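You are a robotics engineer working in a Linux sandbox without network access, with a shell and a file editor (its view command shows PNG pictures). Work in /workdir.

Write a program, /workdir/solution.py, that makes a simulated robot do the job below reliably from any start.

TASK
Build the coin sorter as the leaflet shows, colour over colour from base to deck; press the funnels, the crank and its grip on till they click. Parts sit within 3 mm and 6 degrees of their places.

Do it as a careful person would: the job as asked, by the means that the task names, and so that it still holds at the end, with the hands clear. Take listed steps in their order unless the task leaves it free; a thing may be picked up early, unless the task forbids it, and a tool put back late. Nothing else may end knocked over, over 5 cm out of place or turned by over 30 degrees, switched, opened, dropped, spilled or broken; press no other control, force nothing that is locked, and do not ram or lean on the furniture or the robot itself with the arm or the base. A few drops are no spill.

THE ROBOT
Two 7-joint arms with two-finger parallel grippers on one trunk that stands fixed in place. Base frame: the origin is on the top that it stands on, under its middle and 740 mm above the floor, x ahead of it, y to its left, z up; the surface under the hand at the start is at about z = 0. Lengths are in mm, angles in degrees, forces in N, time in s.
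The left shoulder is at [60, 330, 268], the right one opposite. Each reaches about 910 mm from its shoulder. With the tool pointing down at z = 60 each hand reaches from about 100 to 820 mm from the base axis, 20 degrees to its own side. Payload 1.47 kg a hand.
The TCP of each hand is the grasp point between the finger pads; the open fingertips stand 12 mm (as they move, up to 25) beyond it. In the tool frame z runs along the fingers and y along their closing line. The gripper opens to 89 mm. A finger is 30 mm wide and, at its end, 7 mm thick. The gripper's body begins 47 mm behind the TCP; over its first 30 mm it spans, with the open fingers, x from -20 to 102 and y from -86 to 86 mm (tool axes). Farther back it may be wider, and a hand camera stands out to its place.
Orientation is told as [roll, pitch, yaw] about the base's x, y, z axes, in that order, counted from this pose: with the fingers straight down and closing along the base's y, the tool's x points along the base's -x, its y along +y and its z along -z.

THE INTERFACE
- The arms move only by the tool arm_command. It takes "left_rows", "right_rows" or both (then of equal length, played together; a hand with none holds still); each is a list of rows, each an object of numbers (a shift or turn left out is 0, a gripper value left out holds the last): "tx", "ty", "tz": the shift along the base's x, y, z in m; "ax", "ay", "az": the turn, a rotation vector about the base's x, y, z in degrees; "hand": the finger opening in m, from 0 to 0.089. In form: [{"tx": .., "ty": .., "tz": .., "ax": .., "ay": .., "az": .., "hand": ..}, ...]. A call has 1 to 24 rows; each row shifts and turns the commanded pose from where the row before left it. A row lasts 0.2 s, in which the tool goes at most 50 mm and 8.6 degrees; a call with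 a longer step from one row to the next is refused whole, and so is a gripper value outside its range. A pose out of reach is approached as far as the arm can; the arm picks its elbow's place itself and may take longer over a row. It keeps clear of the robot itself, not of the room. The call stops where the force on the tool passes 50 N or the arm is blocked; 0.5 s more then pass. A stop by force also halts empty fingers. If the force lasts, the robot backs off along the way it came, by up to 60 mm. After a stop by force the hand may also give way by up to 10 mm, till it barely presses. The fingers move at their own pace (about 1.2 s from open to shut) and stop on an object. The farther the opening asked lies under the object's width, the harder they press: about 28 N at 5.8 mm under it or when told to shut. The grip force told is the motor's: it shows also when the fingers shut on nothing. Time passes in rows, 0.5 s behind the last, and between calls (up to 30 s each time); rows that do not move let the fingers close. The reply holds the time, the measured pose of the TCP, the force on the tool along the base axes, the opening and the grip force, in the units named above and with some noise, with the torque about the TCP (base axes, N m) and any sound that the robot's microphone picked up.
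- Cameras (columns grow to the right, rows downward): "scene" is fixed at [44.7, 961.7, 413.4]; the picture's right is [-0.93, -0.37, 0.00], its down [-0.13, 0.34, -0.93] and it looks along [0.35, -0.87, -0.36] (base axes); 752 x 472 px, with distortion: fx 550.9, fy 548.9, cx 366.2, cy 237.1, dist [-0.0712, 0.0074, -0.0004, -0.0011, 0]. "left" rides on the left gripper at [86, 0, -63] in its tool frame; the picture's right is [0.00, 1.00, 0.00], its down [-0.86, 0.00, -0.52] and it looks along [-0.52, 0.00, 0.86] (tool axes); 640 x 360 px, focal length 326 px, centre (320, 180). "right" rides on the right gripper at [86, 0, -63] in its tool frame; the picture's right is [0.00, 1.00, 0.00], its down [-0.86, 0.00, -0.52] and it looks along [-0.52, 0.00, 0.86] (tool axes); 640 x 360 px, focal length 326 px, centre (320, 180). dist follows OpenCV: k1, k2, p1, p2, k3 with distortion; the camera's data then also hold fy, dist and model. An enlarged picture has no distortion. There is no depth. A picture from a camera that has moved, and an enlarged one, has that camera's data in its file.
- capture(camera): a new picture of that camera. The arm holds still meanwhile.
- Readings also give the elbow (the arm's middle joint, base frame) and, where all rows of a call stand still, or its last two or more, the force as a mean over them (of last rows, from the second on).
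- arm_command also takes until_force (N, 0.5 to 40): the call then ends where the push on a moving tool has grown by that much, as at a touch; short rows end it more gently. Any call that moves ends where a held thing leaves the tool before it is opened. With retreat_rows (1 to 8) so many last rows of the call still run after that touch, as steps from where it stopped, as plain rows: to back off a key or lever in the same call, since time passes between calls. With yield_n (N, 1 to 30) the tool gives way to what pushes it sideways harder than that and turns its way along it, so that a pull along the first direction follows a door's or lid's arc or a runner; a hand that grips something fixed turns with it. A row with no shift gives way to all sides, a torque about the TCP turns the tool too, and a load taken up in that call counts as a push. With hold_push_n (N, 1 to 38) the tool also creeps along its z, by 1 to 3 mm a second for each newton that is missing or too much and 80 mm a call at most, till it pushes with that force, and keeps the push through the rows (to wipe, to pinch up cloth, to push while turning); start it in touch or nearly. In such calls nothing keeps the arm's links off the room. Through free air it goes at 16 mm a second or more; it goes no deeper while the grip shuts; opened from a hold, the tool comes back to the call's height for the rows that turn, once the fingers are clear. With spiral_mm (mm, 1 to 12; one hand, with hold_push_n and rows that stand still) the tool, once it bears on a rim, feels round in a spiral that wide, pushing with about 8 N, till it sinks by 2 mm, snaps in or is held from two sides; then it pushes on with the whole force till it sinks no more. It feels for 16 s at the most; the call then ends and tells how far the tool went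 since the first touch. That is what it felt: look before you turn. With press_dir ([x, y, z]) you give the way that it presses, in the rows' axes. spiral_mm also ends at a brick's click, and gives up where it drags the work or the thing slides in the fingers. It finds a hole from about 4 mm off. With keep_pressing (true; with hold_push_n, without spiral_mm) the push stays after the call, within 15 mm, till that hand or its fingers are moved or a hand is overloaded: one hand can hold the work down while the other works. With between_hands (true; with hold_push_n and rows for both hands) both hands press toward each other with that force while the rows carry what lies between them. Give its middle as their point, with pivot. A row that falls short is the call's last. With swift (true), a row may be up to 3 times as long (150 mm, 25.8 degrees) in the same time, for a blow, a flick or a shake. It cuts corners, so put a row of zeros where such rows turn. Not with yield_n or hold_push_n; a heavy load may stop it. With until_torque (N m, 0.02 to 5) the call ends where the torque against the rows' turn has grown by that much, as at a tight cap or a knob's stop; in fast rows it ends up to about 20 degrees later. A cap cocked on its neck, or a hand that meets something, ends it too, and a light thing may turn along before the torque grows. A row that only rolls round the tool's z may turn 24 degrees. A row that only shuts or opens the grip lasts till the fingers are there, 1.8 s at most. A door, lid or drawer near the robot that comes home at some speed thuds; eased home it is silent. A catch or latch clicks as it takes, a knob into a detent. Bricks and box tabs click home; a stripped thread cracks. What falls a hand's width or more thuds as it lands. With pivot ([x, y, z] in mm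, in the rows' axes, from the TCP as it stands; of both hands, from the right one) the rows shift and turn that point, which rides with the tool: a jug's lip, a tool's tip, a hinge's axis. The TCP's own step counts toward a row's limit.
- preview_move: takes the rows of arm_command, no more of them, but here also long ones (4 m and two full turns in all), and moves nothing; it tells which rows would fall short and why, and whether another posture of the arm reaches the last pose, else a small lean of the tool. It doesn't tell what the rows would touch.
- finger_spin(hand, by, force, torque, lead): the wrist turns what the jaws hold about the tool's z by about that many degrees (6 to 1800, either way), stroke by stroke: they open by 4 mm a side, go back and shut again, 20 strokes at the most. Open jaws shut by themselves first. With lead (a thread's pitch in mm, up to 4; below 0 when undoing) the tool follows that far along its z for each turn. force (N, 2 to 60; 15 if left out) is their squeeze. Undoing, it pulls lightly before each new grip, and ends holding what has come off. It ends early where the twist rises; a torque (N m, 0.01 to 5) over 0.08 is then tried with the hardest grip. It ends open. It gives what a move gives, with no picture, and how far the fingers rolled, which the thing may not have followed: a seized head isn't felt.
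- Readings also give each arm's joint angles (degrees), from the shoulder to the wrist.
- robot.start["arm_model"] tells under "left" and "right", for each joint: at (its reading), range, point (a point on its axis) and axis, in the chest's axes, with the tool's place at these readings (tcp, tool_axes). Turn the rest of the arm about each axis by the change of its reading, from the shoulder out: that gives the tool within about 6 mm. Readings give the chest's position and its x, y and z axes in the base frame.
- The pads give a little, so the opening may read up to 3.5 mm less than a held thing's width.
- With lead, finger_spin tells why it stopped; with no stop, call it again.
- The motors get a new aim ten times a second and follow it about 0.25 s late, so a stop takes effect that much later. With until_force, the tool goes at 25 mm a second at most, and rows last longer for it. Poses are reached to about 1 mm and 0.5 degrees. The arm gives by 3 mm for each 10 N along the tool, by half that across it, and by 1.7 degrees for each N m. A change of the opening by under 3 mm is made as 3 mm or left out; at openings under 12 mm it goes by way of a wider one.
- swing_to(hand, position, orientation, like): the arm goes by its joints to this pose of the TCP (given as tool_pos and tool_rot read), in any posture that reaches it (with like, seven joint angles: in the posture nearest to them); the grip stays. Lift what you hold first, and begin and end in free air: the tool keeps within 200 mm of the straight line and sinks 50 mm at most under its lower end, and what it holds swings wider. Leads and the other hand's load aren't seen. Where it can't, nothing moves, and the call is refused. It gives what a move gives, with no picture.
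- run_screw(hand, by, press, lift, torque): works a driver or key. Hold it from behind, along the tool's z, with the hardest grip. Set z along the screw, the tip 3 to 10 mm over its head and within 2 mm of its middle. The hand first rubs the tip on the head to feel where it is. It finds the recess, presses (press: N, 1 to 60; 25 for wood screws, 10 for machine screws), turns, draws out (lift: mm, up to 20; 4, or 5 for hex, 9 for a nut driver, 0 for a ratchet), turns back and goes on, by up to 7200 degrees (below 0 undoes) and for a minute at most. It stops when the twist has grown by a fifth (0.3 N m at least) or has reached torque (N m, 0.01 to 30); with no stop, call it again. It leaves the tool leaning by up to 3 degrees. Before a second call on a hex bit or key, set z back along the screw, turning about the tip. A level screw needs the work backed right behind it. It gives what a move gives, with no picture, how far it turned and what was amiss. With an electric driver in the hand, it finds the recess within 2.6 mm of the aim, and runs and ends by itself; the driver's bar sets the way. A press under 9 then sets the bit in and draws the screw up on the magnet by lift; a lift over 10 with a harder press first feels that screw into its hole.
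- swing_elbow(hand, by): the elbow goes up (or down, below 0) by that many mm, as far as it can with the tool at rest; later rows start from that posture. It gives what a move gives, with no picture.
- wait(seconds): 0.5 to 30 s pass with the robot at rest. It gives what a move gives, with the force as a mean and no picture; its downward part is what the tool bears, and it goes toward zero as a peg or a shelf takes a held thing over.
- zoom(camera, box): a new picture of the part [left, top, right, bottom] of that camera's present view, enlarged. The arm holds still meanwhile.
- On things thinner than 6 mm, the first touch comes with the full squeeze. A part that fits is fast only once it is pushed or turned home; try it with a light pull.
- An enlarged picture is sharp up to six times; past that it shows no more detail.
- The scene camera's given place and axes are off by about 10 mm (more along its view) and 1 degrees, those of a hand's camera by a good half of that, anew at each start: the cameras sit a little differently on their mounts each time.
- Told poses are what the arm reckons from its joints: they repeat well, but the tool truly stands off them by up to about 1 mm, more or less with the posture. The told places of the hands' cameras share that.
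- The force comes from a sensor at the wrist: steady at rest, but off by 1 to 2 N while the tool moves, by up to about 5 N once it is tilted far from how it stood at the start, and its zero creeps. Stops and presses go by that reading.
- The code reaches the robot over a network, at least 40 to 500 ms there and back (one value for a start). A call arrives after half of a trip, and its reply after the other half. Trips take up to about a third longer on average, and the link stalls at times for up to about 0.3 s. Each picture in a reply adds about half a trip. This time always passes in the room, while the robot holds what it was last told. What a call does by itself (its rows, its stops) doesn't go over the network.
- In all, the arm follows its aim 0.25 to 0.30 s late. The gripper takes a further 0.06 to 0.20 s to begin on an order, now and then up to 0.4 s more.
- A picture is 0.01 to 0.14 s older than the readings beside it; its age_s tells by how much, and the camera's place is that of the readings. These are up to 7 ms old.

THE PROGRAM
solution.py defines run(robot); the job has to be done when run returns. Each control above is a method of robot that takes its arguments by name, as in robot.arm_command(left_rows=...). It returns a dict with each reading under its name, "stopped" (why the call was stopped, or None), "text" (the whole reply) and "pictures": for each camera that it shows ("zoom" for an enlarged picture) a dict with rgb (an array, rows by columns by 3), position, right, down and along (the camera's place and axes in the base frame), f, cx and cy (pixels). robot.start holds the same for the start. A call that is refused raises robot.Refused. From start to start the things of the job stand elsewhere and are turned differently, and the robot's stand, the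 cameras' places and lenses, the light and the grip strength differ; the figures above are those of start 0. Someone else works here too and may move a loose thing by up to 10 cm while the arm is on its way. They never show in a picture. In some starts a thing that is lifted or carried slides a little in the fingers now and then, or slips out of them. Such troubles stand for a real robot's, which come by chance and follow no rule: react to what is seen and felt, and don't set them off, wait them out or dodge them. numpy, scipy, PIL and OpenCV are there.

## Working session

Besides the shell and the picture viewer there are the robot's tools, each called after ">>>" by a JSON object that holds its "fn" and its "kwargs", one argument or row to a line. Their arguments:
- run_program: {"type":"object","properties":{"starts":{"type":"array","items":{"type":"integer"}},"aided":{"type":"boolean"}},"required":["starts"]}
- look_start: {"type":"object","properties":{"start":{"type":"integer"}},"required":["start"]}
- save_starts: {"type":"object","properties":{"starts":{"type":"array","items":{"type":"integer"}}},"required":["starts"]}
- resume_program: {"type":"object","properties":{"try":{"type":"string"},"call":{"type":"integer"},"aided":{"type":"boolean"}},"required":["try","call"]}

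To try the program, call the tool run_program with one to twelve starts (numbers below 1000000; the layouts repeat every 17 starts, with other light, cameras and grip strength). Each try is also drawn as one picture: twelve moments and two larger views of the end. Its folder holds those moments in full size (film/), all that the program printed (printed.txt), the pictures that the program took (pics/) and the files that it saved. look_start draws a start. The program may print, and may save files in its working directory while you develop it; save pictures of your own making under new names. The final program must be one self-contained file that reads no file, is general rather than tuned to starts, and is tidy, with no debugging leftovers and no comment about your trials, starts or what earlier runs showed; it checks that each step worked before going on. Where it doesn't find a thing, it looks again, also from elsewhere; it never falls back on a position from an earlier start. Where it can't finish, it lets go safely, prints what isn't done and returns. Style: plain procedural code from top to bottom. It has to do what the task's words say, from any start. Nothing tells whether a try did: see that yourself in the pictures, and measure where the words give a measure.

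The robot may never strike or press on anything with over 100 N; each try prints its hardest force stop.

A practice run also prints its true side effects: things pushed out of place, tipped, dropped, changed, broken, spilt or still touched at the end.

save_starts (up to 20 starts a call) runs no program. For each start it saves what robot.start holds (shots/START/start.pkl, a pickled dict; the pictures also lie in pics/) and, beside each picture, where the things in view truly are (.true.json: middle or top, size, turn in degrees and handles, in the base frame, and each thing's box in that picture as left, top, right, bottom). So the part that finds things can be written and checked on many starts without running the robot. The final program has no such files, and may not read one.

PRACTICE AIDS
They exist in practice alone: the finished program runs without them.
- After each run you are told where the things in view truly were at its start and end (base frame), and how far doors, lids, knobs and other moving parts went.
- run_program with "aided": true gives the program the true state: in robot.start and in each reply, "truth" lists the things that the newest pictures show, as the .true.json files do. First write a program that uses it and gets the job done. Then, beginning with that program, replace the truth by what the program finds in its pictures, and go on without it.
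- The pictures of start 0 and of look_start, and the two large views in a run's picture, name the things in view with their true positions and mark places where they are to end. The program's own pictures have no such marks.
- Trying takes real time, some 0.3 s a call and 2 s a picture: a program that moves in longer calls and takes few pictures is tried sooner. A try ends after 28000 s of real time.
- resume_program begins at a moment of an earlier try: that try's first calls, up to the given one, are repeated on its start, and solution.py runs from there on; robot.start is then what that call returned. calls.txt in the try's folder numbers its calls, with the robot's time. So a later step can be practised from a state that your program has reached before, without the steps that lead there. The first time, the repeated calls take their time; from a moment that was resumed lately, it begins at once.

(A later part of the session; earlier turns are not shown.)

```bash
cd /workdir; for s in 204 205 207 208 209 210 212 213 214 215 217 218; do echo "== $s"; grep -n "INJECTED DROP" runs/019_start$s/log.txt | cut -c1-160; cat runs/019_start$s/printed.txt | cut -c1-140 | head -20; done
```

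```text
== 204
200: 525.4 #253   INJECTED DROP orange tube <[ 364.2 -124.1  106.8] z[  0   0 100] a178.7>
263: 708.9 #338   INJECTED DROP green funnel <[ 256.4 -137.8  142.7] z[  0   0 100] a-42.3>
293: 818.4 #401   INJECTED DROP blue funnel <[250.4 -64.  104.1] z[  0   0 100] a-47.7>
309: 881.0 #431   INJECTED DROP orange funnel <[ 166.  -240.1  100. ] z[  0   0 100] a61.8>
Setback: the right hand was stopped on its way.
Setback: (test drop of the orange tube).
Setback: (test drop of the green funnel).
Setback: (test drop of the blue funnel).
Setback: (test drop of the orange funnel).
The coin sorter is built.
== 205
115: 590.1 #307    INJECTED DROP red funnel <[ 243.8 -136.3  125.2] z[  4  -8 100] a118.4>
132: 658.9 #337   INJECTED DROP blue funnel <[ 215.3 -132.6  116.7] z[-30  -1  95] a-15.9>
149: 731.7 #370   INJECTED DROP orange funnel <[ 247.3 -299.7  143.5] z[  0   0 100] a-33.2>
Setback: (test drop of the red funnel).
Setback: (test drop of the blue funnel).
Setback: (test drop of the orange funnel).
Setback: the red funnel cannot be reached.
Setback: the red funnel cannot be reached.
Setback: the red funnel cannot be reached.
Setback: the red funnel cannot be reached.
Setback: the red funnel cannot be reached.
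Setback: the red funnel cannot be reached.
Setback: the red funnel cannot be reached.
Stopped: the red funnel could not be put in.
Not done: the red funnel is not in place; the pillar is not in place; the pillar is not in place; the pillar is not in place; the pillar is 
== 207
35: 217.1 #105    INJECTED DROP green tube <[188.   62.7 134.6] z[  0   0 100] a-116.2>
128: 555.8 #318    INJECTED DROP red funnel <[246.8  52.5 135.5] z[ -1   0 100] a154.0>
213: 965.7 #523   INJECTED DROP orange funnel <[  15.2 -195.8   90.8] z[  1   0 100] a73.5>
369:1262.9 #675    INJECTED DROP green funnel <[206.3 -17.9 152.7] z[ -1   0 100] a23.8>
Setback: (test drop of the green tube).
Setback: the green funnel does not lie as it did.
Setback: (test drop of the red funnel).
Setback: no camera can be brought to look there.
Setback: the left arm has no clear way.
Setback: the robot refused swing_to.
Setback: the robot refused swing_to.
Setback: the red funnel is not to be found.
Setback: (test drop of the orange funnel).
Setback: the right arm has no clear way.
Setback: the red funnel is not to be found.
Setback: (test drop of the green funnel).
Setback: the red funnel is not to be found.
Setback: the red funnel is not to be found.
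Setback: the red funnel is not to be found.
Setback: the red funnel is not to be found.
Setback: the red funnel is not to be found.
Stopped: the red funnel could not be put in.
Not done: the red funnel is not in place; the pillar is not in place; the pillar is not in place; the pillar is not in place; the pillar is 
== 208
230: 740.9 #383    INJECTED DROP blue funnel <[311.8 106.3 135.4] z[  0   0 100] a-127.4>
307:1021.5 #556   INJECTED DROP pillar <[ 406.9 -168.6  125.5] z[  0   0 100] a-35.1>
337:1126.3 #617   INJECTED DROP pillar <[ 406.5 -233.8  140.6] z[  0   0 100] a-46.1>
Setback: the orange tube cannot be reached.
Setback: the red funnel does not lie as it did.
Setback: (test drop of the blue funnel).
Setback: (test drop of the pillar).
Setback: (test drop of the pillar).
Setback: the pillar is not to be found.
Setback: the pillar is not to be found.
Setback: the pillar is not to be found.
Setback: the pillar cannot be reached.
Setback: the pillar cannot be reached.
Setback: the pillar cannot be reached.
Setback: the pillar cannot be reached.
Stopped: the pillar could not be put in.
Not done: the pillar is not in place; the deck is not in place; the hopper ring is not in place; the star wheel is not in place; the crank i
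== 209
198: 735.0 #416    INJECTED DROP pillar <[470.7 -15.9 134.5] z[  0   0 100] a121.0>
217: 790.9 #450   INJECTED DROP pillar <[ 407.4 -271.9  134. ] z[ -1   0 100] a158.5>
305:1054.5 #619   INJECTED DROP deck <[425.  383.8 148.9] z[  0   0 100] a-90.6>
399:1502.6 #817   INJECTED DROP star wheel <[217.9 437.9 140.5] z[  0   0 100] a-30.2>
442:1628.8 #898    INJECTED DROP crank <[423.2 216.3 151.4] z[  0   0 100] a-134.1>
Setback: the green tube cannot be reached.
Setback: (test drop of the pillar).
Setback: (test drop of the pillar).
Setback: (test drop of the deck).
Setback: (test drop of the star wheel).
Setback: the star wheel does not lie as it did.
Setback: (test drop of the crank).
Setback: the grip cannot be reached.
Setback: the grip cannot be reached.
Setback: the grip cannot be reached.
Setback: the grip cannot be reached.
Setback: the grip cannot be reached.
Setback: the grip cannot be reached.
Setback: the grip cannot be reached.
Setback: the grip cannot be reached.
Stopped: the grip could not be put in.
Not done: the grip is not in place.
== 210
110: 492.3 #257    INJECTED DROP blue tube <[457.3 -60.5 248.1] z[100   4   0] a2.1>
153: 649.0 #353    INJECTED DROP green funnel <[316.9 165.4 134.5] z[  0   0 100] a175.0>
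204: 792.2 #433    INJECTED DROP blue funnel <[371.3 101.1 135.4] z[  0   0 100] a-154.9>
Setback: the right arm was stopped on its way.
Setback: (test drop of the blue tube).
Setback: (test drop of the green funnel).
Setback: the green funnel cannot be reached.
Setback: the green funnel cannot be reached.
Setback: (test drop of the blue funnel).
Setback: the green funnel cannot be reached.
Setback: the green funnel cannot be reached.
Setback: the green funnel cannot be reached.
Setback: the green funnel cannot be reached.
Setback: the green funnel cannot be reached.
Stopped: the green funnel could not be put in.
Not done: the green funnel is not in place; the pillar is not in place; the pillar is not in place; the pillar is not in place; the pillar i
== 212
230: 768.7 #463    INJECTED DROP pillar <[384.1  86.9 135.1] z[  0   0 100] a144.4>
266: 932.0 #546   INJECTED DROP pillar <[ 405.4 -101.   143. ] z[  0   0 100] a-108.8>
Setback: (test drop of the pillar).
Setback: the pillar cannot be reached.
Setback: (test drop of the pillar).
Setback: the pillar is not to be found.
Setback: the pillar is not to be found.
Setback: the pillar cannot be reached.
Setback: the pillar cannot be reached.
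Setback: the pillar cannot be reached.
Setback: the pillar cannot be reached.
Setback: the pillar cannot be reached.
Setback: the pillar cannot be reached.
Stopped: the pillar could not be put in.
Not done: the pillar is not in place; the deck is not in place; the hopper ring is not in place; the star wheel is not in place; the crank i
== 213
68: 337.0 #185   INJECTED DROP orange tube <[ 347.4 -119.4  115.5] z[  0   0 100] a-179.2>
183: 641.3 #327   INJECTED DROP green tube <[475.4 133.9 105.5] z[   1 -100    0] a60.8>
266: 958.3 #517   INJECTED DROP blue funnel <[204.  -88.7 104.5] z[  1   0 100] a-22.2>
Setback: the green tube cannot be reached.
Setback: (test drop of the orange tube).
Setback: the green tube does not go in.
Setback: the orange tube does not go in.
Setback: (test drop of the green tube).
Setback: (test drop of the blue funnel).
Setback: the blue funnel cannot be reached.
Setback: the blue funnel cannot be reached.
Setback: the blue funnel cannot be reached.
Setback: the blue funnel cannot be reached.
Setback: the blue funnel cannot be reached.
Setback: the blue funnel cannot be reached.
Setback: the blue funnel cannot be reached.
Stopped: the blue funnel could not be put in.
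Not done: the blue funnel is not in place; the pillar is not in place; the pillar is not in place; the pillar is not in place; the pillar is
== 214
123: 487.6 #265    INJECTED DROP green funnel <[315.4  66.  137.7] z[ -2  -2 100] a168.2>
367:1172.2 #688    INJECTED DROP pillar <[ 407.2 -101.1  185. ] z[  0   0 100] a-78.7>
420:1485.3 #831    INJECTED DROP pillar <[278.3 167.5 143.5] z[  0   0 100] a30.0>
Setback: the blue tube cannot be reached.
Setback: (test drop of the green funnel).
Setback: the red funnel does not lie as it did.
Setback: the green funnel does not go in.
Setback: the green funnel does not go in.
Setback: (test drop of the pillar).
Setback: (test drop of the pillar).
Setback: the pillar is not to be found.
Setback: the pillar cannot be reached.
Setback: the pillar is not to be found.
Setback: the pillar cannot be reached.
Setback: the pillar cannot be reached.
Setback: the pillar cannot be reached.
Setback: the pillar cannot be reached.
Setback: the pillar cannot be reached.
Setback: the pillar cannot be reached.
Setback: the pillar cannot be reached.
Setback: the pillar cannot be reached.
Setback: the pillar cannot be reached.
Setback: the pillar cannot be reached.
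== 215
205: 747.9 #438    INJECTED DROP pillar <[315.8 173.6 158.1] z[  0   0 100] a139.2>
238: 851.1 #503    INJECTED DROP pillar <[451.9  59.3 138.8] z[  0   1 100] a124.2>
Setback: the orange tube cannot be reached.
Setback: (test drop of the pillar).
Setback: (test drop of the pillar).
Setback: the pillar does not go in.
Setback: the pillar cannot be reached.
Setback: the pillar does not go in.
Setback: the pillar cannot be reached.
Setback: the pillar does not go in.
Setback: the pillar cannot be reached.
Setback: the pillar cannot be reached.
Setback: the pillar cannot be reached.
Setback: the pillar cannot be reached.
Setback: the pillar cannot be reached.
Stopped: the pillar could not be put in.
Not done: the pillar is not in place; the deck is not in place; the hopper ring is not in place; the star wheel is not in place; the crank i
== 217
335:1207.1 #673    INJECTED DROP pillar <[377.3 125.9 143.8] z[  0   0 100] a-101.6>
Setback: the fingers met something on their way to the red funnel.
Setback: no camera can be brought to look there.
Setback: no camera can be brought to look there.
Setback: the fingers met something on their way to the red funnel.
Setback: no camera can be brought to look there.
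Setback: the right arm has no clear way.
Setback: the fingers met something on their way to the red funnel.
Setback: (test drop of the pillar).
Setback: the pillar is not to be found.
Setback: no camera can be brought to look there.
Setback: the pillar cannot be reached.
Setback: the pillar cannot be reached.
Setback: the pillar cannot be reached.
Setback: the pillar cannot be reached.
Setback: the pillar cannot be reached.
Setback: the pillar cannot be reached.
Stopped: the pillar could not be put in.
Not done: the pillar is not in place; the deck is not in place; the hopper ring is not in place; the star wheel is not in place; the crank i
== 218
271:1049.5 #588   INJECTED DROP deck <[430.4 484.7 120.4] z[  0   0 100] a-90.0>
317:1172.8 #661    INJECTED DROP hopper ring <[361.1 327.4 163. ] z[  0  -1 100] a-89.5>
370:1366.6 #787    INJECTED DROP grip <[438.2  84.1 205. ] z[  0   0 100] a100.7>
Setback: the orange tube cannot be reached.
Setback: the orange tube does not lie as it did.
Setback: (test drop of the deck).
Setback: (test drop of the hopper ring).
Setback: (test drop of the grip).
Setback: the grip is not to be found.
Setback: the grip is not to be found.
Setback: the grip is not to be found.
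Setback: the grip is not to be found.
Setback: the grip is not to be found.
Setback: the grip is not to be found.
Setback: the grip is not to be found.
Stopped: the grip could not be put in.
Not done: the grip is not in place.
```

```bash
cd /workdir/dev; cat src/a_shapes.py
```

```text
"""Build the coin sorter from its kit, in the order that the leaflet shows.

Lengths are in mm, angles in degrees, forces in N. A pose is a 4 x 4 matrix.
"""
from operator import attrgetter, itemgetter

import cv2
import numpy as np
from scipy.optimize import least_squares
from scipy.spatial.transform import Rotation


class Record:
    """A bundle of named values."""

    def __init__(self, **values):
        vars(self).update(values)


class Setback(Exception):
    """A step did not work out; the text says why."""


# ---------------------------------------------------------------- poses

UP = np.array([0.0, 0.0, 1.0])
LEVEL = np.eye(4)


def turn(axis, angle):
    """Poses turned about x, y or z (axis 0, 1 or 2) by one angle or by an array of them."""
    angle = np.radians(np.asarray(angle, float))
    i, j = (axis + 1) % 3, (axis + 2) % 3
    pose = np.tile(np.eye(4), angle.shape + (1, 1))
    pose[..., i, i] = pose[..., j, j] = np.cos(angle)
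    pose[..., j, i] = np.sin(angle)
    pose[..., i, j] = -np.sin(angle)
    return pose


def shift(x=0.0, y=0.0, z=0.0):
    pose = np.eye(4)
    pose[:3, 3] = x, y, z
    return pose


def varied(pose, change, pivot=(0, 0, 0)):
    """The pose shifted by change[:3] and turned by change[3:] about a point of its own."""
    centre = place(pose, np.asarray(pivot, float))
    spin = np.eye(4)
    spin[:3, :3] = Rotation.from_rotvec(change[3:], degrees=True).as_matrix()
    return shift(*(centre + change[:3])) @ spin @ shift(*-centre) @ pose


def place(pose, points):
    """Points of a pose's own frame in the outer frame; a stack of poses gives a stack of them."""
    origin = pose[..., :3, 3] if pose.ndim == 2 else pose[..., None, :3, 3]
    return points @ np.swapaxes(pose[..., :3, :3], -1, -2) + origin


def norm(vectors):
    return np.sqrt((np.asarray(vectors) ** 2).sum(-1))


def unit(vectors):
    return vectors / np.maximum(norm(vectors), 1e-9)[..., None]


def angle_between(a, b):
    return np.degrees(np.arccos(np.clip((a * b).sum(-1), -1, 1)))


def yaw_of(pose):
    return np.degrees(np.arctan2(pose[1, 0], pose[0, 0]))


def around(radius, angles):
    angles = np.radians(np.asarray(angles, float))
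    return np.stack([radius * np.cos(angles), radius * np.sin(angles)], -1)


inverse = np.linalg.inv
first, cost_of = itemgetter(0), attrgetter('cost')
FINGERS_DOWN = turn(1, 180)


# ---------------------------------------------------------------- solids and the kit

def lathe(profile, at=(0, 0)):
    """A solid made by turning a closed (radius, height) outline about an upright axis."""
    profile = np.array(profile, float)
    low = np.r_[np.subtract(at, profile[:, 0].max()), profile[:, 1].min()]
    high = np.r_[np.add(at, profile[:, 0].max()), profile[:, 1].max()]
    return Record(outline=profile, axis=np.array(at, float), low=low, high=high)


def slab(outline, bottom, top):
    """A solid made by raising a closed (x, y) outline."""
    outline = np.array(outline, float)
    return Record(outline=outline, axis=None, low=np.r_[outline.min(0), bottom], high=np.r_[outline.max(0), top])


def block(x0, x1, y0, y1, bottom, top):
    return slab([(x0, y0), (x1, y0), (x1, y1), (x0, y1)], bottom, top)


def thing(name, solids, pose=None, **more):
    low = np.min([s.low for s in solids], 0)
    high = np.max([s.high for s in solids], 0)
    return Record(name=name, solids=solids, pose=pose, low=low, high=high, middle=(low + high) / 2,
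                  missing=pose is None, **more)


def outline_distance(outline, points, closed_on_axis):
    """Signed distance of plane points from a closed outline."""
    x, y = points[:, 0], points[:, 1]
    nearest = np.full(len(points), np.inf)
    inside = np.zeros(len(points), bool)
    for (ax, ay), (bx, by) in zip(outline, np.roll(outline, -1, 0)):
        if closed_on_axis and ax == bx == 0:
            continue
        dx, dy = bx - ax, by - ay
        t = np.clip(((x - ax) * dx + (y - ay) * dy) / (dx * dx + dy * dy), 0, 1)
        nearest = np.minimum(nearest, (x - ax - t * dx) ** 2 + (y - ay - t * dy) ** 2)
        if dy:
            inside ^= ((ay > y) != (by > y)) & (x < ax + (y - ay) * dx / dy)
    return np.sqrt(nearest) * np.where(inside, -1, 1)


def distance(things, points, limit):
    """Signed distance of points from the nearest of the things, told up to the limit (one for each point)."""
    flat = points.reshape(-1, 3)
    best = np.broadcast_to(limit, points.shape[:-1]).astype(float).ravel()
    if not len(flat):
        return best.reshape(points.shape[:-1])
    low, high = flat.min(0) - best.max(), flat.max(0) + best.max()
    for item in things:
        centre = place(item.pose, item.middle)
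        half = np.abs(item.pose[:3, :3]) @ (item.high - item.middle)
        if (centre + half < low).any() or (centre - half > high).any():
            continue
        own = (flat - item.pose[:3, 3]) @ item.pose[:3, :3]
        for solid in item.solids:
            gap = np.maximum(solid.low - own, own - solid.high)
            near = np.flatnonzero(np.maximum(np.maximum(gap[:, 0], gap[:, 1]), gap[:, 2]) < best)
            if not len(near):
                continue
            if solid.axis is None:
                side, cap = outline_distance(solid.outline, own[near, :2], False), gap[near, 2]
                found = np.hypot(np.maximum(side, 0), np.maximum(cap, 0)) + np.minimum(np.maximum(side, cap), 0)
            else:
                found = outline_distance(solid.outline, np.c_[norm(own[near, :2] - solid.axis), own[near, 2]], True)
            best[near] = np.minimum(best[near], found)
    return best.reshape(points.shape[:-1])


def surface(solids, spacing):
    """Points spread over the faces of the solids."""
    points = []
    for solid in solids:
        for a, b in zip(solid.outline, np.roll(solid.outline, -1, 0)):
            for u, v in np.linspace(a, b, int(norm(b - a) / spacing) + 1, endpoint=False):
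                if solid.axis is None:
                    points += [(u, v, solid.low[2]), (u, v, solid.high[2])]
                else:
                    count = 4 * int(np.pi * u / spacing / 2 + 1) if u else 1
                    points += [(*xy, v) for xy in solid.axis + around(u, np.arange(count) * 360 / count)]
    return np.array(points)


# The sorter's frame: x to its right and y to its back, as the leaflet's view from above has them.
SOCKETS = {'green': (-30, -30), 'red': (30, -30), 'blue': (30, 30), 'orange': (-30, 30)}
TUBE_RADIUS = {'green': 12.45, 'red': 13.03, 'blue': 14.1, 'orange': 15.63}
CORNERS = [(-73, -73), (73, -73), (73, 73), (-73, 73)]
TRAY_TOP = 8.0
CRANK_ARM = 44.0


def part(kind, colour, solids, rests, marks=(), paint=None, period=0, two_ended=False):
    """A part of the kit, with its origin under its axis.

    rests are the turns with which it may lie about, the likeliest first; marks are circles
    (x, y, z, radius) that show on it; paint holds points of it by their colour; period is the turn about
    its axis after which it looks the same (0 where it is round).
    """
    name = f'{colour} {kind}' if kind in ('tube', 'funnel') else kind
    skin = surface(solids, 9.0)
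    paint = paint or {colour: skin[np.random.default_rng(0).permutation(len(skin))[:24]]}
    return thing(name, solids, kind=kind, colour=colour, rests=rests, marks=marks, paint=paint, period=period,
                 two_ended=two_ended, skin=skin, ruled_out=[], origin=None)


def end_over_end(item):
    """The turn that swaps a part's ends; the grip's chamfered tip is left out of its length."""
    return shift(z=25 if item.kind == 'grip' else item.high[2]) @ turn(0, 180)


def same_poses(item, pose):
    """The poses in which a part, turned about its axis, is just as in this one."""
    return pose @ turn(2, np.arange(0, 360, item.period or 15))


def aligned(item, pose, reference):
    """Of the poses in which a part is just as in this one, the one that is nearest to the reference."""
    if item.two_ended and pose[:3, 2] @ reference[:3, 2] < 0:
        pose = pose @ end_over_end(item)
    relative = inverse(pose) @ reference
    spin = np.degrees(np.arctan2(relative[1, 0] - relative[0, 1], relative[0, 0] + relative[1, 1]))
    return pose @ turn(2, item.period * round(spin / item.period) if item.period else spin)


def pose_error(item, pose, goal):
    """How far a part is from a goal, in mm and in degrees."""
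    relative = inverse(goal) @ aligned(item, pose, goal)
    return (norm(place(relative, item.middle) - item.middle),
            np.degrees(Rotation.from_matrix(relative[:3, :3]).magnitude()))


def posed(item, pose):
    return Record(**{**vars(item), 'pose': pose})


def middle_of(item):
    return place(item.pose, item.middle)


def underside(item, pose):
    return place(pose, item.skin)[:, 2].min()


def grounded(item, pose):
    """The pose shifted so that the part lies on the bench with its middle over the origin."""
    return shift(*-place(pose, item.middle)[:2], -underside(item, pose)) @ pose


def painted_rings(radius, height):
    return {colour: np.c_[xy + around(radius, np.arange(0, 360, 45)), np.full(8, height)]
            for colour, xy in SOCKETS.items()}


def make_leaflet():
    sheet = block(-210, 210, -3, 0, 0, 297)
    paper = {'cream': np.array([(x, 0, 4) for x in range(-200, 201, 20)], float)}
    return part('leaflet', 'cream', [sheet], turn(0, [28]), paint=paper, period=360)


def make_kit():
    """All parts, in the order of the leaflet."""
    rings = [(x, y, 21, r) for c, (x, y) in SOCKETS.items() for r in (25, TUBE_RADIUS[c] + 1.5)]
    kit = [part('base', 'dark', [block(-92, 92, -92, 92, 0, 21)], [LEVEL],
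                rings + [(x, y, 21, 6.3) for x, y in CORNERS], painted_rings(21, 21), period=360)]
    for colour, r in TUBE_RADIUS.items():
        profile = [(0, 0), (r - 1, 0), (r, 1), (r, 63.2), (r - 0.6, 64), (r - 3.1, 64), (r - 3.1, 3), (0, 3)]
        kit.append(part('tube', colour, [lathe(profile)], turn(0, [0, 90])))
    for colour, r in TUBE_RADIUS.items():
        profile = [(r + 1.2, 0), (r + 3.2, 0), (r + 3.2, 9), (22, 18), (22, 26), (19.4, 26), (r - 3.3, 9),
                   (r + 0.3, 8)]
        kit.append(part('funnel', colour, [lathe(profile)], turn(0, [0, 16, 180, 75])))
    for _ in CORNERS:
        profile = [(0, 0), (4, 0), (5, 1), (5, 12), (9, 12), (9, 98), (5, 98), (5, 109), (4, 110), (0, 110)]
        kit.append(part('pillar', 'steel', [lathe(profile)], turn(0, [0, 90]), two_ended=True))
    lip = lathe([(64.5, 6), (66.5, 6), (66.5, 12), (64.5, 12)])
    post = lathe([(0, 6), (6, 6), (6, 32.4), (4.4, 34), (0, 34)])
    marks = [(x, y, 6, 17) for x, y in SOCKETS.values()] + [(x, y, 5.3, 5.5) for x, y in CORNERS]
    kit.append(part('deck', 'cream', [block(-85, 85, -85, 85, 0, 6), lip, post], [LEVEL], marks,
                    painted_rings(15.5, 6), period=360))
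    profile = [(59.7, 0), (62.2, 0), (63, 0.8), (63, 35.2), (62.2, 36), (59.7, 36)]
    kit.append(part('hopper ring', 'dark', [lathe(profile)], [LEVEL], two_ended=True))
    blade = [(57, -25.3), (57, -12.6), (57, 0), (57, 12.6), (57, 25.3), (29, 20), (29, 36.7), (29, 53.3), (29, 70)]
    star = [around(r, a + quarter) for quarter in (0, 90, 180, 270) for r, a in blade]
    hub = lathe([(0, 4), (13, 4), (13, 44), (5, 44), (5, 54), (4, 55), (0, 55)])
    kit.append(part('star wheel', 'yellow', [slab(star, 0, 4), hub], [LEVEL], period=90))
    pin = lathe([(0, 12), (4, 12), (4, 21), (3.2, 22), (0, 22)], at=(CRANK_ARM, 0))
    kit.append(part('crank', 'dark', [block(-11, 55, -11, 11, 0, 12), pin],
                    [*turn(0, [0, 90, -90]), turn(1, 191)], [(0, 0, 12, 6.4), (0, 0, 0, 6.4)], period=360))
    profile = [(4.5, 0), (10.5, 0), (10.5, 25), (6.9, 29.2), (0, 29.2), (0, 11), (4.5, 11)]
    kit.append(part('grip', 'cream', [lathe(profile)], turn(0, [90, 0, 180]), [(0, 0, 29.2, 6.9)]))
    return kit


def make_steps(kit):
    """The leaflet's steps: which part goes where on which other part, how deep it goes in, and whether it clicks."""
    named = {item.name: item for item in kit}
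    base, deck, star, crank = (named[name] for name in ('base', 'deck', 'star wheel', 'crank'))
    pillars = [item for item in kit if item.kind == 'pillar']
    stages = [
        [(named[colour + ' tube'], base, shift(x, y, 9), 12, False) for colour, (x, y) in SOCKETS.items()],
        [(named[colour + ' funnel'], base, shift(x, y, 65), 8, True) for colour, (x, y) in SOCKETS.items()],
        [(pillar, base, shift(x, y, 9), 12, False) for pillar, (x, y) in zip(pillars, CORNERS)],
        [(deck, base, shift(z=107), 12, False)],
        [(named['hopper ring'], deck, shift(z=6), 6, False)],
        [(star, deck, shift(z=6.5), 28, False)],
        [(crank, star, shift(z=44), 11, True)],
        [(named['grip'], crank, shift(CRANK_ARM, 0, 12), 10, True)],
    ]
    return [Record(stage=number, item=item, anchor=anchor, offset=offset, depth=depth, clicks=clicks, clicked=False,
                   tries=0) for number, stage in enumerate(stages) for item, anchor, offset, depth, clicks in stage]


def goal_of(step):
    return step.anchor.pose @ step.offset
```

```bash
cd /workdir/dev; cat src/b_arm.py src/c_look.py
```

```text
# ---------------------------------------------------------------- the arms

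HANDS = ('right', 'left')
UPPER_ARM, FOREARM, WRIST = np.array([(52.5, 0, 293), (-77.5, 0, 342.5), (-76, 0, 247)])
# Balls (link, x, y, z, radius) that cover the right arm; the left one is its mirror image.
LINK_BALLS = np.array([
    (0, 0, 0, -70, 50), (0, 0, 0, 0, 54), (1, 0, 45, 0, 52), (1, 0, 82, 0, 50), (1, 0, 78, 60, 48),
    (1, 0, 40, 115, 50), (1, 0, 0, 165, 48), (2, -52, 0, -80, 48), (2, -25, 0, -35, 50), (2, 0, 5, 0, 50),
    (3, 0, -35, 0, 50), (3, 0, -76, 0, 48), (3, -45, -62, 35, 48), (3, -72, -25, 85, 48), (3, -77, 0, 135, 46),
    (3, -77, 0, 185, 44), (4, 0, -10, -115, 42), (4, 0, -52, -70, 32), (4, 0, -72, -30, 30), (4, 0, -62, 0, 38),
    (5, 0, -10, 0, 44), (5, 0, 28, 0, 44), (5, -76, 0, -10, 46), (5, -76, 0, 35, 44), (5, -76, 0, 75, 42)], float)
# Balls (x, y, z, radius) in the tool frame: the gripper's body, the box on its back and the camera.
PALM_BALLS = np.array([
    (0, -28, -70, 25), (0, 0, -70, 25), (0, 28, -70, 25), (0, -20, -105, 35), (0, 20, -105, 35),
    (0, -16, -138, 38), (0, 16, -138, 38), (0, -48, -165, 14), (0, 48, -165, 14), (-38, 0, -96, 25),
    (-38, 0, -118, 25), (58, 0, -108, 14), (89, 0, -84, 23)], float)
OPEN = 88.0
ROOMY = 30.0


def fingertip(opening):
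    """How far the fingertips stand beyond the TCP; they swing on links."""
    return np.sqrt(55 ** 2 - (opening / 2 - 9) ** 2) - 30


def finger_solids(opening):
    tip, y = fingertip(opening), opening / 2
    pieces = [(15, 0, 7, tip - 10, tip), (15, 0, 14, tip - 34, tip - 10), (12, -1, 19, tip - 52, tip - 34),
              (9, 4, 40, tip - 75, tip - 52)]
    return [block(-half, half, *sorted((side * (y + inner), side * (y + outer))), z0, z1)
            for half, inner, outer, z0, z1 in pieces for side in (-1, 1)]


def gripper_balls(opening):
    """Balls in the tool frame that cover the gripper at this opening; the fingers are set with points."""
    tip, balls = fingertip(opening), []
    for side in (-1, 1):
        for out, back in ((0, 0), (7, 0), (0, 9), (14, 10), (0, 20), (14, 20), (0, 33), (14, 33)):
            balls += [(x, side * (opening / 2 + out), tip - back, 0) for x in np.linspace(-15, 15, 7)]
        balls += [(0, side * (opening / 2 + out), tip - back, 12) for out, back in ((8, 44), (22, 58), (35, 72))]
    return np.vstack([PALM_BALLS, balls])


def make_room():
    """What stands fixed, apart from the bench: the robot's feet and mast, and the room that the arms must keep to."""
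    foot = lathe([(0, 0), (64, 0), (64, 11), (47, 12), (47, 200), (0, 200)])
    leads = block(-95, -40, -25, 25, 0, 70)
    stand = [lathe([(0, 0), (52, 0), (52, 85), (0, 85)]), block(-95, 75, -28, 28, 60, 115)]
    mast = lathe([(0, 0), (28, 0), (28, 1100), (0, 1100)])
    bounds = [block(-900, 1500, -1500, -485, -50, 1500), block(725, 1500, -1500, 1500, -50, 1500)]
    return [thing('foot', [foot, leads], shift(60, -330, 0)), thing('foot', [foot, leads], shift(60, 330, 0)),
            thing('stand', stand, np.eye(4)), thing('mast', [mast], shift(0, 0, 100) @ turn(1, -16)),
            thing('bounds', bounds, np.eye(4))]


def make_arm(start, name):
    model = start['arm_model'][name]
    side = np.sign(model['axis'][0][2])
    return Record(name=name, shoulder=np.add(start['chest position'], model['point'][1]),
                  signs=np.array([side, 1, side, 1, side, 1, side]), limits=np.array(model['range']),
                  balls=LINK_BALLS * [1, 1, side, 1, 1], mount=np.eye(4), gains=np.ones(3),
                  rest=np.array(start[name + '_joint angles'], float), resting=True, aim=None,
                  load=None, grasp=None, width=0.0)


def link_poses(arm, joints):
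    """The poses of the six links and of the tool, for one posture or a stack of them."""
    angles = np.asarray(joints, float) * arm.signs
    offsets = {0: arm.shoulder, 3: UPPER_ARM, 4: FOREARM, 6: WRIST}
    poses, pose = [], np.eye(4)
    for i in range(7):
        pose = pose @ shift(*offsets.get(i, (0, 0, 0))) @ turn(1 if i % 2 else 2, angles[..., i])
        poses.append(pose)
    poses[2] = poses[2] @ shift(*UPPER_ARM)
    poses[6] = poses[6] @ turn(2, 180)
    return poses


def postures(arm, tool, margin=7.0):
    """All postures that give this pose of the tool, found by going through the last joint's range."""
    def bearing(v, i, j):
        return np.degrees(np.arctan2(v[..., i], v[..., j]))

    last = np.arange(-174.0, 175.0, 3.0)
    wrist = tool @ turn(2, 180 - last) @ shift(*-WRIST)
    reach = wrist[:, :3, 3] - arm.shoulder
    upper, fore = norm(UPPER_ARM), norm(FOREARM)
    found = []
    with np.errstate(invalid='ignore'):
        bend = np.degrees(np.arccos((norm(reach) ** 2 - upper ** 2 - fore ** 2) / (2 * upper * fore)))
        elbow = bend + bearing(UPPER_ARM, 0, 2) - bearing(FOREARM, 0, 2)
        in_forearm = turn(1, -elbow)[:, :3, :3] @ UPPER_ARM + FOREARM
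        in_wrist = np.einsum('nij,ni->nj', wrist[:, :3, :3], reach)
        spread = np.degrees(np.arccos(in_forearm[:, 2] / np.hypot(in_wrist[:, 0], in_wrist[:, 2])))
        for pitch in (spread - bearing(in_wrist, 0, 2), -spread - bearing(in_wrist, 0, 2)):
            pitched = np.einsum('nij,nj->ni', turn(1, pitch)[:, :3, :3], in_wrist)
            roll = bearing(in_forearm, 1, 0) - bearing(pitched, 1, 0)
            rest = wrist @ turn(1, -pitch) @ turn(2, -roll) @ turn(1, -elbow)
            for k in (1, -1):
                swivel = bearing(k * rest[:, :, 2], 1, 0)
                third = np.degrees(np.arctan2(k * rest[:, 2, 1], -k * rest[:, 2, 0]))
                found.append(np.c_[swivel, k * np.degrees(np.arccos(rest[:, 2, 2])), third, elbow, roll, pitch, last])
    joints = (np.concatenate(found) * arm.signs + 180) % 360 - 180
    return joints[((joints > arm.limits[:, 0] + margin) & (joints < arm.limits[:, 1] - margin)).all(1)]


def arm_balls(arm, joints):
    """Centres (posture, ball, xyz) and radii of the balls of the links and the palm, and the tool's poses."""
    poses = link_poses(arm, np.atleast_2d(joints))
    centres = [place(poses[i], arm.balls[arm.balls[:, 0] == i, 1:4]) for i in range(6)]
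    centres.append(place(poses[6], PALM_BALLS[:, :3]))
    return np.concatenate(centres, 1), np.r_[arm.balls[:, 4], PALM_BALLS[:, 3]], poses[6]


def obstacles(job, without=()):
    """Everything whose place is known, except what the hands carry."""
    skip = [*without, *(arm.load for arm in job.arms.values())]
    return [item for item in job.room + job.kit if not item.missing and item not in skip]


def seen_things(job, item=None):
    """What may hide a part or take up its place."""
    return [other for other in obstacles(job, [item]) if other.name not in ('bounds', 'unknown', 'holder')]


def room_for(things, centres, radii, limit=ROOMY):
    """The least gap between each set of balls and the things or the bench."""
    gaps = np.minimum(distance(things, centres, radii + limit), centres[..., 2]) - radii
    return gaps.min(-1)


def arm_room(job, arm, joints):
    """For each posture, the least gap around the arm's links: to the room, the other arm at rest and itself."""
    centres, radii, _ = arm_balls(arm, joints)
    link = np.r_[arm.balls[:, 0], np.full(len(PALM_BALLS), 6)]
    moving = (link >= 2) & (link <= 5)
    gap = room_for(obstacles(job), centres[:, moving], radii[moving])
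    other = other_arm(job, arm)
    others, other_radii, tool = arm_balls(other, other.rest)
    others = np.concatenate([others, place(tool, np.array([(0, -30, -10), (0, 30, -10)]))], 1)
    other_radii = np.r_[other_radii, 40, 40]
    pairs = [(link >= 2, others, other_radii + 15), (link >= 4, centres[:, link <= 2], radii[link <= 2]),
             (link == 6, centres[:, (link == 3) | (link == 4)], radii[(link == 3) | (link == 4)] - 10)]
    for own, fixed, fixed_radii in pairs:
        apart = norm(centres[:, own, None] - fixed[:, None]) - radii[own, None] - fixed_radii
        gap = np.minimum(gap, apart.min((1, 2)))
    return gap


def hand_balls(job, arm):
    """The gripper as it is now, with what it carries."""
    balls = gripper_balls(opening_of(job, arm))
    if arm.load is None:
        return balls
    skin = place(arm.grasp, arm.load.skin)
    return np.vstack([balls, np.c_[skin, np.zeros(len(skin))]])


def posture_cost(job, arm, joints):
    """Low for an upright elbow, a wrist that is not folded back, and joints clear of their ends and near at hand."""
    slack = np.minimum(joints - arm.limits[:, 0], arm.limits[:, 1] - joints)
    elbow_height = link_poses(arm, joints)[2][:, 2, 3]
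    travel = np.abs(joints - joints_of(job, arm)) @ [1, 1, 1, 1, 1, 1, 0.25]
    return (np.maximum(25 - slack, 0).sum(1) + np.maximum(520 - elbow_height, 0) / 5 + travel / 12
            + np.maximum(np.abs(joints[:, [0, 2, 4]]) - 90, 0).sum(1) / 3 + np.maximum(15 - joints[:, 5], 0) / 3)


def best_posture(job, arm, tools):
    """The best way to stand at the first of some poses so that the arm can go on through the others.

    Gives (cost, joints), or None.
    """
    starts = postures(arm, tools[0])
    if not len(starts):
        return None
    gap, current, drift = arm_room(job, arm, starts), starts, 0
    for tool in tools[1:]:
        options = postures(arm, tool)
        if not len(options):
            return None
        apart = norm(current[:, None] - options[None])
        current, drift = options[apart.argmin(1)], drift + apart.min(1)
        gap = np.minimum(gap, arm_room(job, arm, current))
    cost = (posture_cost(job, arm, starts) + posture_cost(job, arm, current)) / 2 + (ROOMY - gap) * 1.5 + drift / 10
    cost[(gap < 6) | (drift > 45 * (len(tools) - 1))] = np.inf
    for refused in job.refused:
        cost[np.abs(starts - refused).max(1) < 12] = np.inf
    best = cost.argmin()
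    return (cost[best], starts[best]) if np.isfinite(cost[best]) else None


# ---------------------------------------------------------------- talking to the robot

def order(job, control, **arguments):
    """Call the robot and keep its readings and the sounds that it heard."""
    try:
        reply = getattr(job.robot, control)(**arguments)
    except job.robot.Refused:
        raise Setback(f'the robot refused {control}') from None
    job.readings.update({key: value for key, value in reply.items() if key.startswith(HANDS)})
    job.sounds += ' ' + str(reply.get('heard', ''))
    for arm in job.arms.values():
        if arm.load is not None:
            arm.load.pose = tool_of(job, arm) @ arm.grasp
    return reply


def other_arm(job, arm):
    return next(other for other in job.arms.values() if other is not arm)


def free_arms(job):
    return [arm for arm in job.arms.values() if arm.load is None]


def joints_of(job, arm):
    return np.array(job.readings[arm.name + '_joint angles'], float)


def opening_of(job, arm):
    return float(job.readings[arm.name + '_grip_width'])


def force_of(job, arm):
    return np.array(job.readings[arm.name + '_contact_force'], float)


def tool_of(job, arm):
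    roll, pitch, yaw = job.readings[arm.name + '_tool_rot']
    return shift(*job.readings[arm.name + '_tool_pos']) @ turn(2, yaw) @ turn(1, pitch) @ turn(0, roll) @ FINGERS_DOWN


def rows_between(start, goal, stride):
    step = goal[:3, 3] - start[:3, 3]
    spin = Rotation.from_matrix(goal[:3, :3] @ start[:3, :3].T).as_rotvec(degrees=True)
    count = int(min(24, max(norm(step) / stride, norm(spin) / 4) + 1))
    values = np.r_[step / 1000, spin] / count
    return [dict(zip(('tx', 'ty', 'tz', 'ax', 'ay', 'az'), values.tolist()))] * count


def move(job, arm, goal, stride=20.0, **options):
    """Take the tool straight to a pose. Tells whether it went all the way without being stopped."""
    start = arm.aim
    reply = order(job, 'arm_command', **{arm.name + '_rows': rows_between(start, goal, stride)}, **options)
    tool = tool_of(job, arm)
    if not reply['stopped'] and 'short' not in reply['text']:
        arm.aim = goal
        return True
    arm.aim = tool
    if arm.load is None and 'left the tool' in reply['text']:
        return move(job, arm, goal, stride, **options)
    if "row's line" in reply['text']:
        line = unit(goal[:3, 3] - start[:3, 3])
        arm.aim = shift(*(line * (line @ (tool - start)[:3, 3]))) @ start
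    return False


def must_move(job, arm, goal, **options):
    if not move(job, arm, goal, **options):
        raise Setback(f'the {arm.name} hand was stopped on its way')


def pause(job):
    """Let the arms come to rest, and take fresh readings."""
    order(job, 'wait', seconds=0.5)


def set_fingers(job, arm, opening):
    order(job, 'arm_command', **{arm.name + '_rows': [{'hand': float(np.clip(opening, 0, OPEN)) / 1000}]})


def swing_room(job, arm, balls, postures_on_way):
    tools = link_poses(arm, postures_on_way)[6]
    gaps = room_for(obstacles(job), place(tools, balls[:, :3]), balls[:, 3])
    return np.minimum(gaps, arm_room(job, arm, postures_on_way) + 10), tools


def plan_swings(job, arm, goal):
    """Postures by way of which the arm gets to the goal, in clear swings of its joints; or None."""
    start, balls = joints_of(job, arm), hand_balls(job, arm)
    end_gaps, end_tools = swing_room(job, arm, balls, np.array([start, goal]))
    margin = min(20.0, end_gaps.min() - 2)
    lean = angle_between(end_tools[:, :3, 2], -UP).max() + 30

    def clear(a, b):
        way = np.linspace(a, b, int(np.abs(b - a).max() / 4) + 3)
        tools = link_poses(arm, way)[6]
        path = tools[:, :3, 3]
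        if (norm(path - np.linspace(path[0], path[-1], len(path))).max() > 150
                or path[:, 2].min() < min(path[0, 2], path[-1, 2]) - 35
                or angle_between(tools[:, :3, 2], -UP).max() > lean):
            return False
        return all(swing_room(job, arm, balls, way[k::3])[0].min() >= margin for k in range(3))

    def straightened(path):
        if len(path) == 1:
            return []
        k = next(k for k in range(len(path) - 1, 0, -1) if k == 1 or clear(path[0], path[k]))
        return [path[k]] + straightened(path[k:])

    if clear(start, goal):
        return [goal]
    # Two trees of clear swings, first straight up from either end, then at random, until they meet.
    trees = [[[start]], [[goal]]]
    rises = [(side, height) for height in (50, 100, 170) for side in (0, 1)]
    for attempt in range(400):
        side = attempt % 2
        if attempt < len(rises):
            options = postures(arm, shift(z=rises[attempt][1]) @ end_tools[side])
            if not len(options):
                continue
            target = options[norm(options - trees[side][0][0]).argmin()]
        else:
            target = start + (goal - start) * job.dice.random() + job.dice.normal(0, 10 + attempt / 8, 7)
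            target = np.clip(target, arm.limits[:, 0] + 8, arm.limits[:, 1] - 8)
        branch = min(trees[side], key=lambda path: norm(path[-1] - target))
        target = branch[-1] + (target - branch[-1]) * min(1, 60 / max(norm((target - branch[-1])[:6]), 1))
        if not clear(branch[-1], target):
            continue
        trees[side].append(branch + [target])
        for facing in sorted(trees[1 - side], key=lambda path: norm(path[-1] - target))[:4]:
            if clear(target, facing[-1]):
                path = branch + [target] + facing[::-1]
                return straightened(path[::-1] if side else path)
    return None


def travel(job, arm, goal):
    """Bring the arm to a posture through free air; the other arm goes to its rest first."""
    park(job, other_arm(job, arm))
    arm.resting = False
    job.refused.append(goal)
    swings = plan_swings(job, arm, goal)
    if swings is None:
        raise Setback(f'the {arm.name} arm has no clear way')
    for joints in swings:
        tool = link_poses(arm, joints)[6]
        angles = Rotation.from_matrix((tool @ FINGERS_DOWN)[:3, :3]).as_euler('xyz', degrees=True)
        reply = order(job, 'swing_to', hand=arm.name, position=tool[:3, 3].tolist(), orientation=angles.tolist(),
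                      like=joints.tolist())
        arm.aim = tool_of(job, arm) if reply['stopped'] else tool
        if reply['stopped']:
            raise Setback(f'the {arm.name} arm was stopped on its way')
    job.refused.pop()


def park(job, arm):
    if not arm.resting:
        travel(job, arm, arm.rest)
        arm.resting = True


def choose_rest(job, arm):
    """Give the arm a place to wait in, high up on its own side, and take it there."""
    spot = shift(330, 1.25 * arm.shoulder[1] + 90 * (arm.shoulder[1] < 0), 350)
    options = [best_posture(job, arm, [spot @ turn(2, yaw) @ FINGERS_DOWN]) for yaw in range(0, 360, 30)]
    arm.rest, arm.resting = min(filter(None, options), key=first)[1], False
    park(job, arm)
# ---------------------------------------------------------------- taking pictures

CAMERA_TILT = 31.2
CAMERA = shift(86, 0, -63) @ turn(1, -CAMERA_TILT) @ turn(2, 90)
FOCAL, PICTURE = 326.4, np.array([640, 360])


def photograph(job, arm, item=None, margin=12):
    """A picture from the hand's camera; with a thing given, it is enlarged to just hold that with a margin."""
    pause(job)
    box = None
    if item is not None:
        corners = np.mgrid[-1:2:2, -1:2:2, -1:2:2].reshape(3, -1).T
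        points = place(item.pose, item.middle + corners * (item.high - item.middle + margin))
        seen = place(inverse(tool_of(job, arm) @ CAMERA @ arm.mount), points)
        pixels = seen[:, :2] / np.maximum(seen[:, 2:], 1) * FOCAL + PICTURE / 2
        share = max((np.ptp(pixels, axis=0) / PICTURE).max(), 0.25)
        if share < 0.8:
            half = np.array([16, 9]) * int(share * 20 + 1)
            centre = np.clip((pixels.min(0) + pixels.max(0)) / 2, half, PICTURE - half).astype(int)
            box = np.r_[centre - half, centre + half].tolist()
    if box is None:
        picture = order(job, 'capture', camera=arm.name)['pictures'][arm.name]
    else:
        picture = order(job, 'zoom', camera=arm.name, box=box)['pictures']['zoom']
    tool = tool_of(job, arm)
    return Record(arm=arm, rgb=picture['rgb'], tool=tool, focal=picture['f'],
                  centre=np.array([picture['cx'], picture['cy']]) - 0.5,
                  fingers=thing('fingers', finger_solids(opening_of(job, arm)), tool), layers={})


def camera_of(shot):
    return shot.tool @ CAMERA @ shot.arm.mount


def in_plain_sight(eye, points, things):
    """Which of the points an eye sees past the things."""
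    rays = points[:, None] + unit(eye - points)[:, None] * (np.linspace(1.2, 14, 50) ** 2)[:, None]
    return distance(things, rays, 0.0).min(1) > -0.2


def sight_is_clear(job, arm, joints, target):
    """Whether the camera, in this posture, sees the target past the robot's own links."""
    other = other_arm(job, arm)
    own, radii, tool = arm_balls(arm, joints)
    others, other_radii, _ = arm_balls(other, other.rest)
    links = len(arm.balls)
    centres, radii = np.r_[own[0, :links], others[0]], np.r_[radii[:links], other_radii]
    ray = np.linspace(place(tool[0], CAMERA[:3, 3]), target, 25)[3:-2]
    screens = [item for item in job.room if item.name in ('foot', 'stand', 'mast', 'leaflet')]
    return (norm(ray[:, None] - centres) - radii).min() > 10 and distance(screens, ray, 15).min() > 10


def go_and_face(job, arms, target, reach, lean=0.0, elsewhere=(), item=None):
    """Bring a hand's camera to look at the target from that far off, and tell which arm it is.

    The view leans from the vertical by about lean; it comes from another side than the places in elsewhere,
    and from one where little hides the thing; of a tube or the grip it shows an end.
    """
    points = target[None] + 10 * UP if item is None else place(item.pose, item.skin[::len(item.skin) // 30 + 1])
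    for _ in range(5):
        options = []
        for tilt, yaw in ((tilt, yaw) for tilt in (0, 15, 30, 45) for yaw in range(0, 360, 30)):
            camera = shift(*target) @ turn(2, yaw + 90) @ turn(0, 180 - tilt) @ shift(z=-reach)
            tool = camera @ inverse(CAMERA)
            sameness = sum(max(0, 40 - angle_between(unit(eye - target), -camera[:3, 2])) for eye in elsewhere)
            shown = in_plain_sight(camera[:3, 3], points, seen_things(job, item)).mean()
            if item is not None and item.kind in ('tube', 'grip'):
                shown *= 0.4 + abs(camera[:3, 2] @ item.pose[:3, 2])
            for arm in arms:
                balls = hand_balls(job, arm)
                gap = room_for(obstacles(job), place(tool, balls[:, :3]), balls[:, 3])
                found = best_posture(job, arm, [tool]) if gap > 20 else None
                if found and sight_is_clear(job, arm, found[1], target):
                    cost = found[0] + 2 * abs(tilt - lean) + 3 * sameness - 150 * shown + 15 * arm.resting
                    options.append((cost, arm, found[1]))
        if not options:
            reach += 50
            continue
        _, arm, joints = min(options, key=first)
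        try:
            travel(job, arm, joints)
            return arm
        except Setback:
            continue
    raise Setback('no camera can be brought to look there')


def look_around(job, arms, target, views, item=None, margin=25):
    """Pictures of a place, or of the thing there, each from another side; views are their distances and leans."""
    shots = []
    for reach, lean in views:
        arm = go_and_face(job, arms, target, reach, lean, [camera_of(shot)[:3, 3] for shot in shots], item)
        arms = [arm]
        shots.append(photograph(job, arm, item, margin))
    return shots
```

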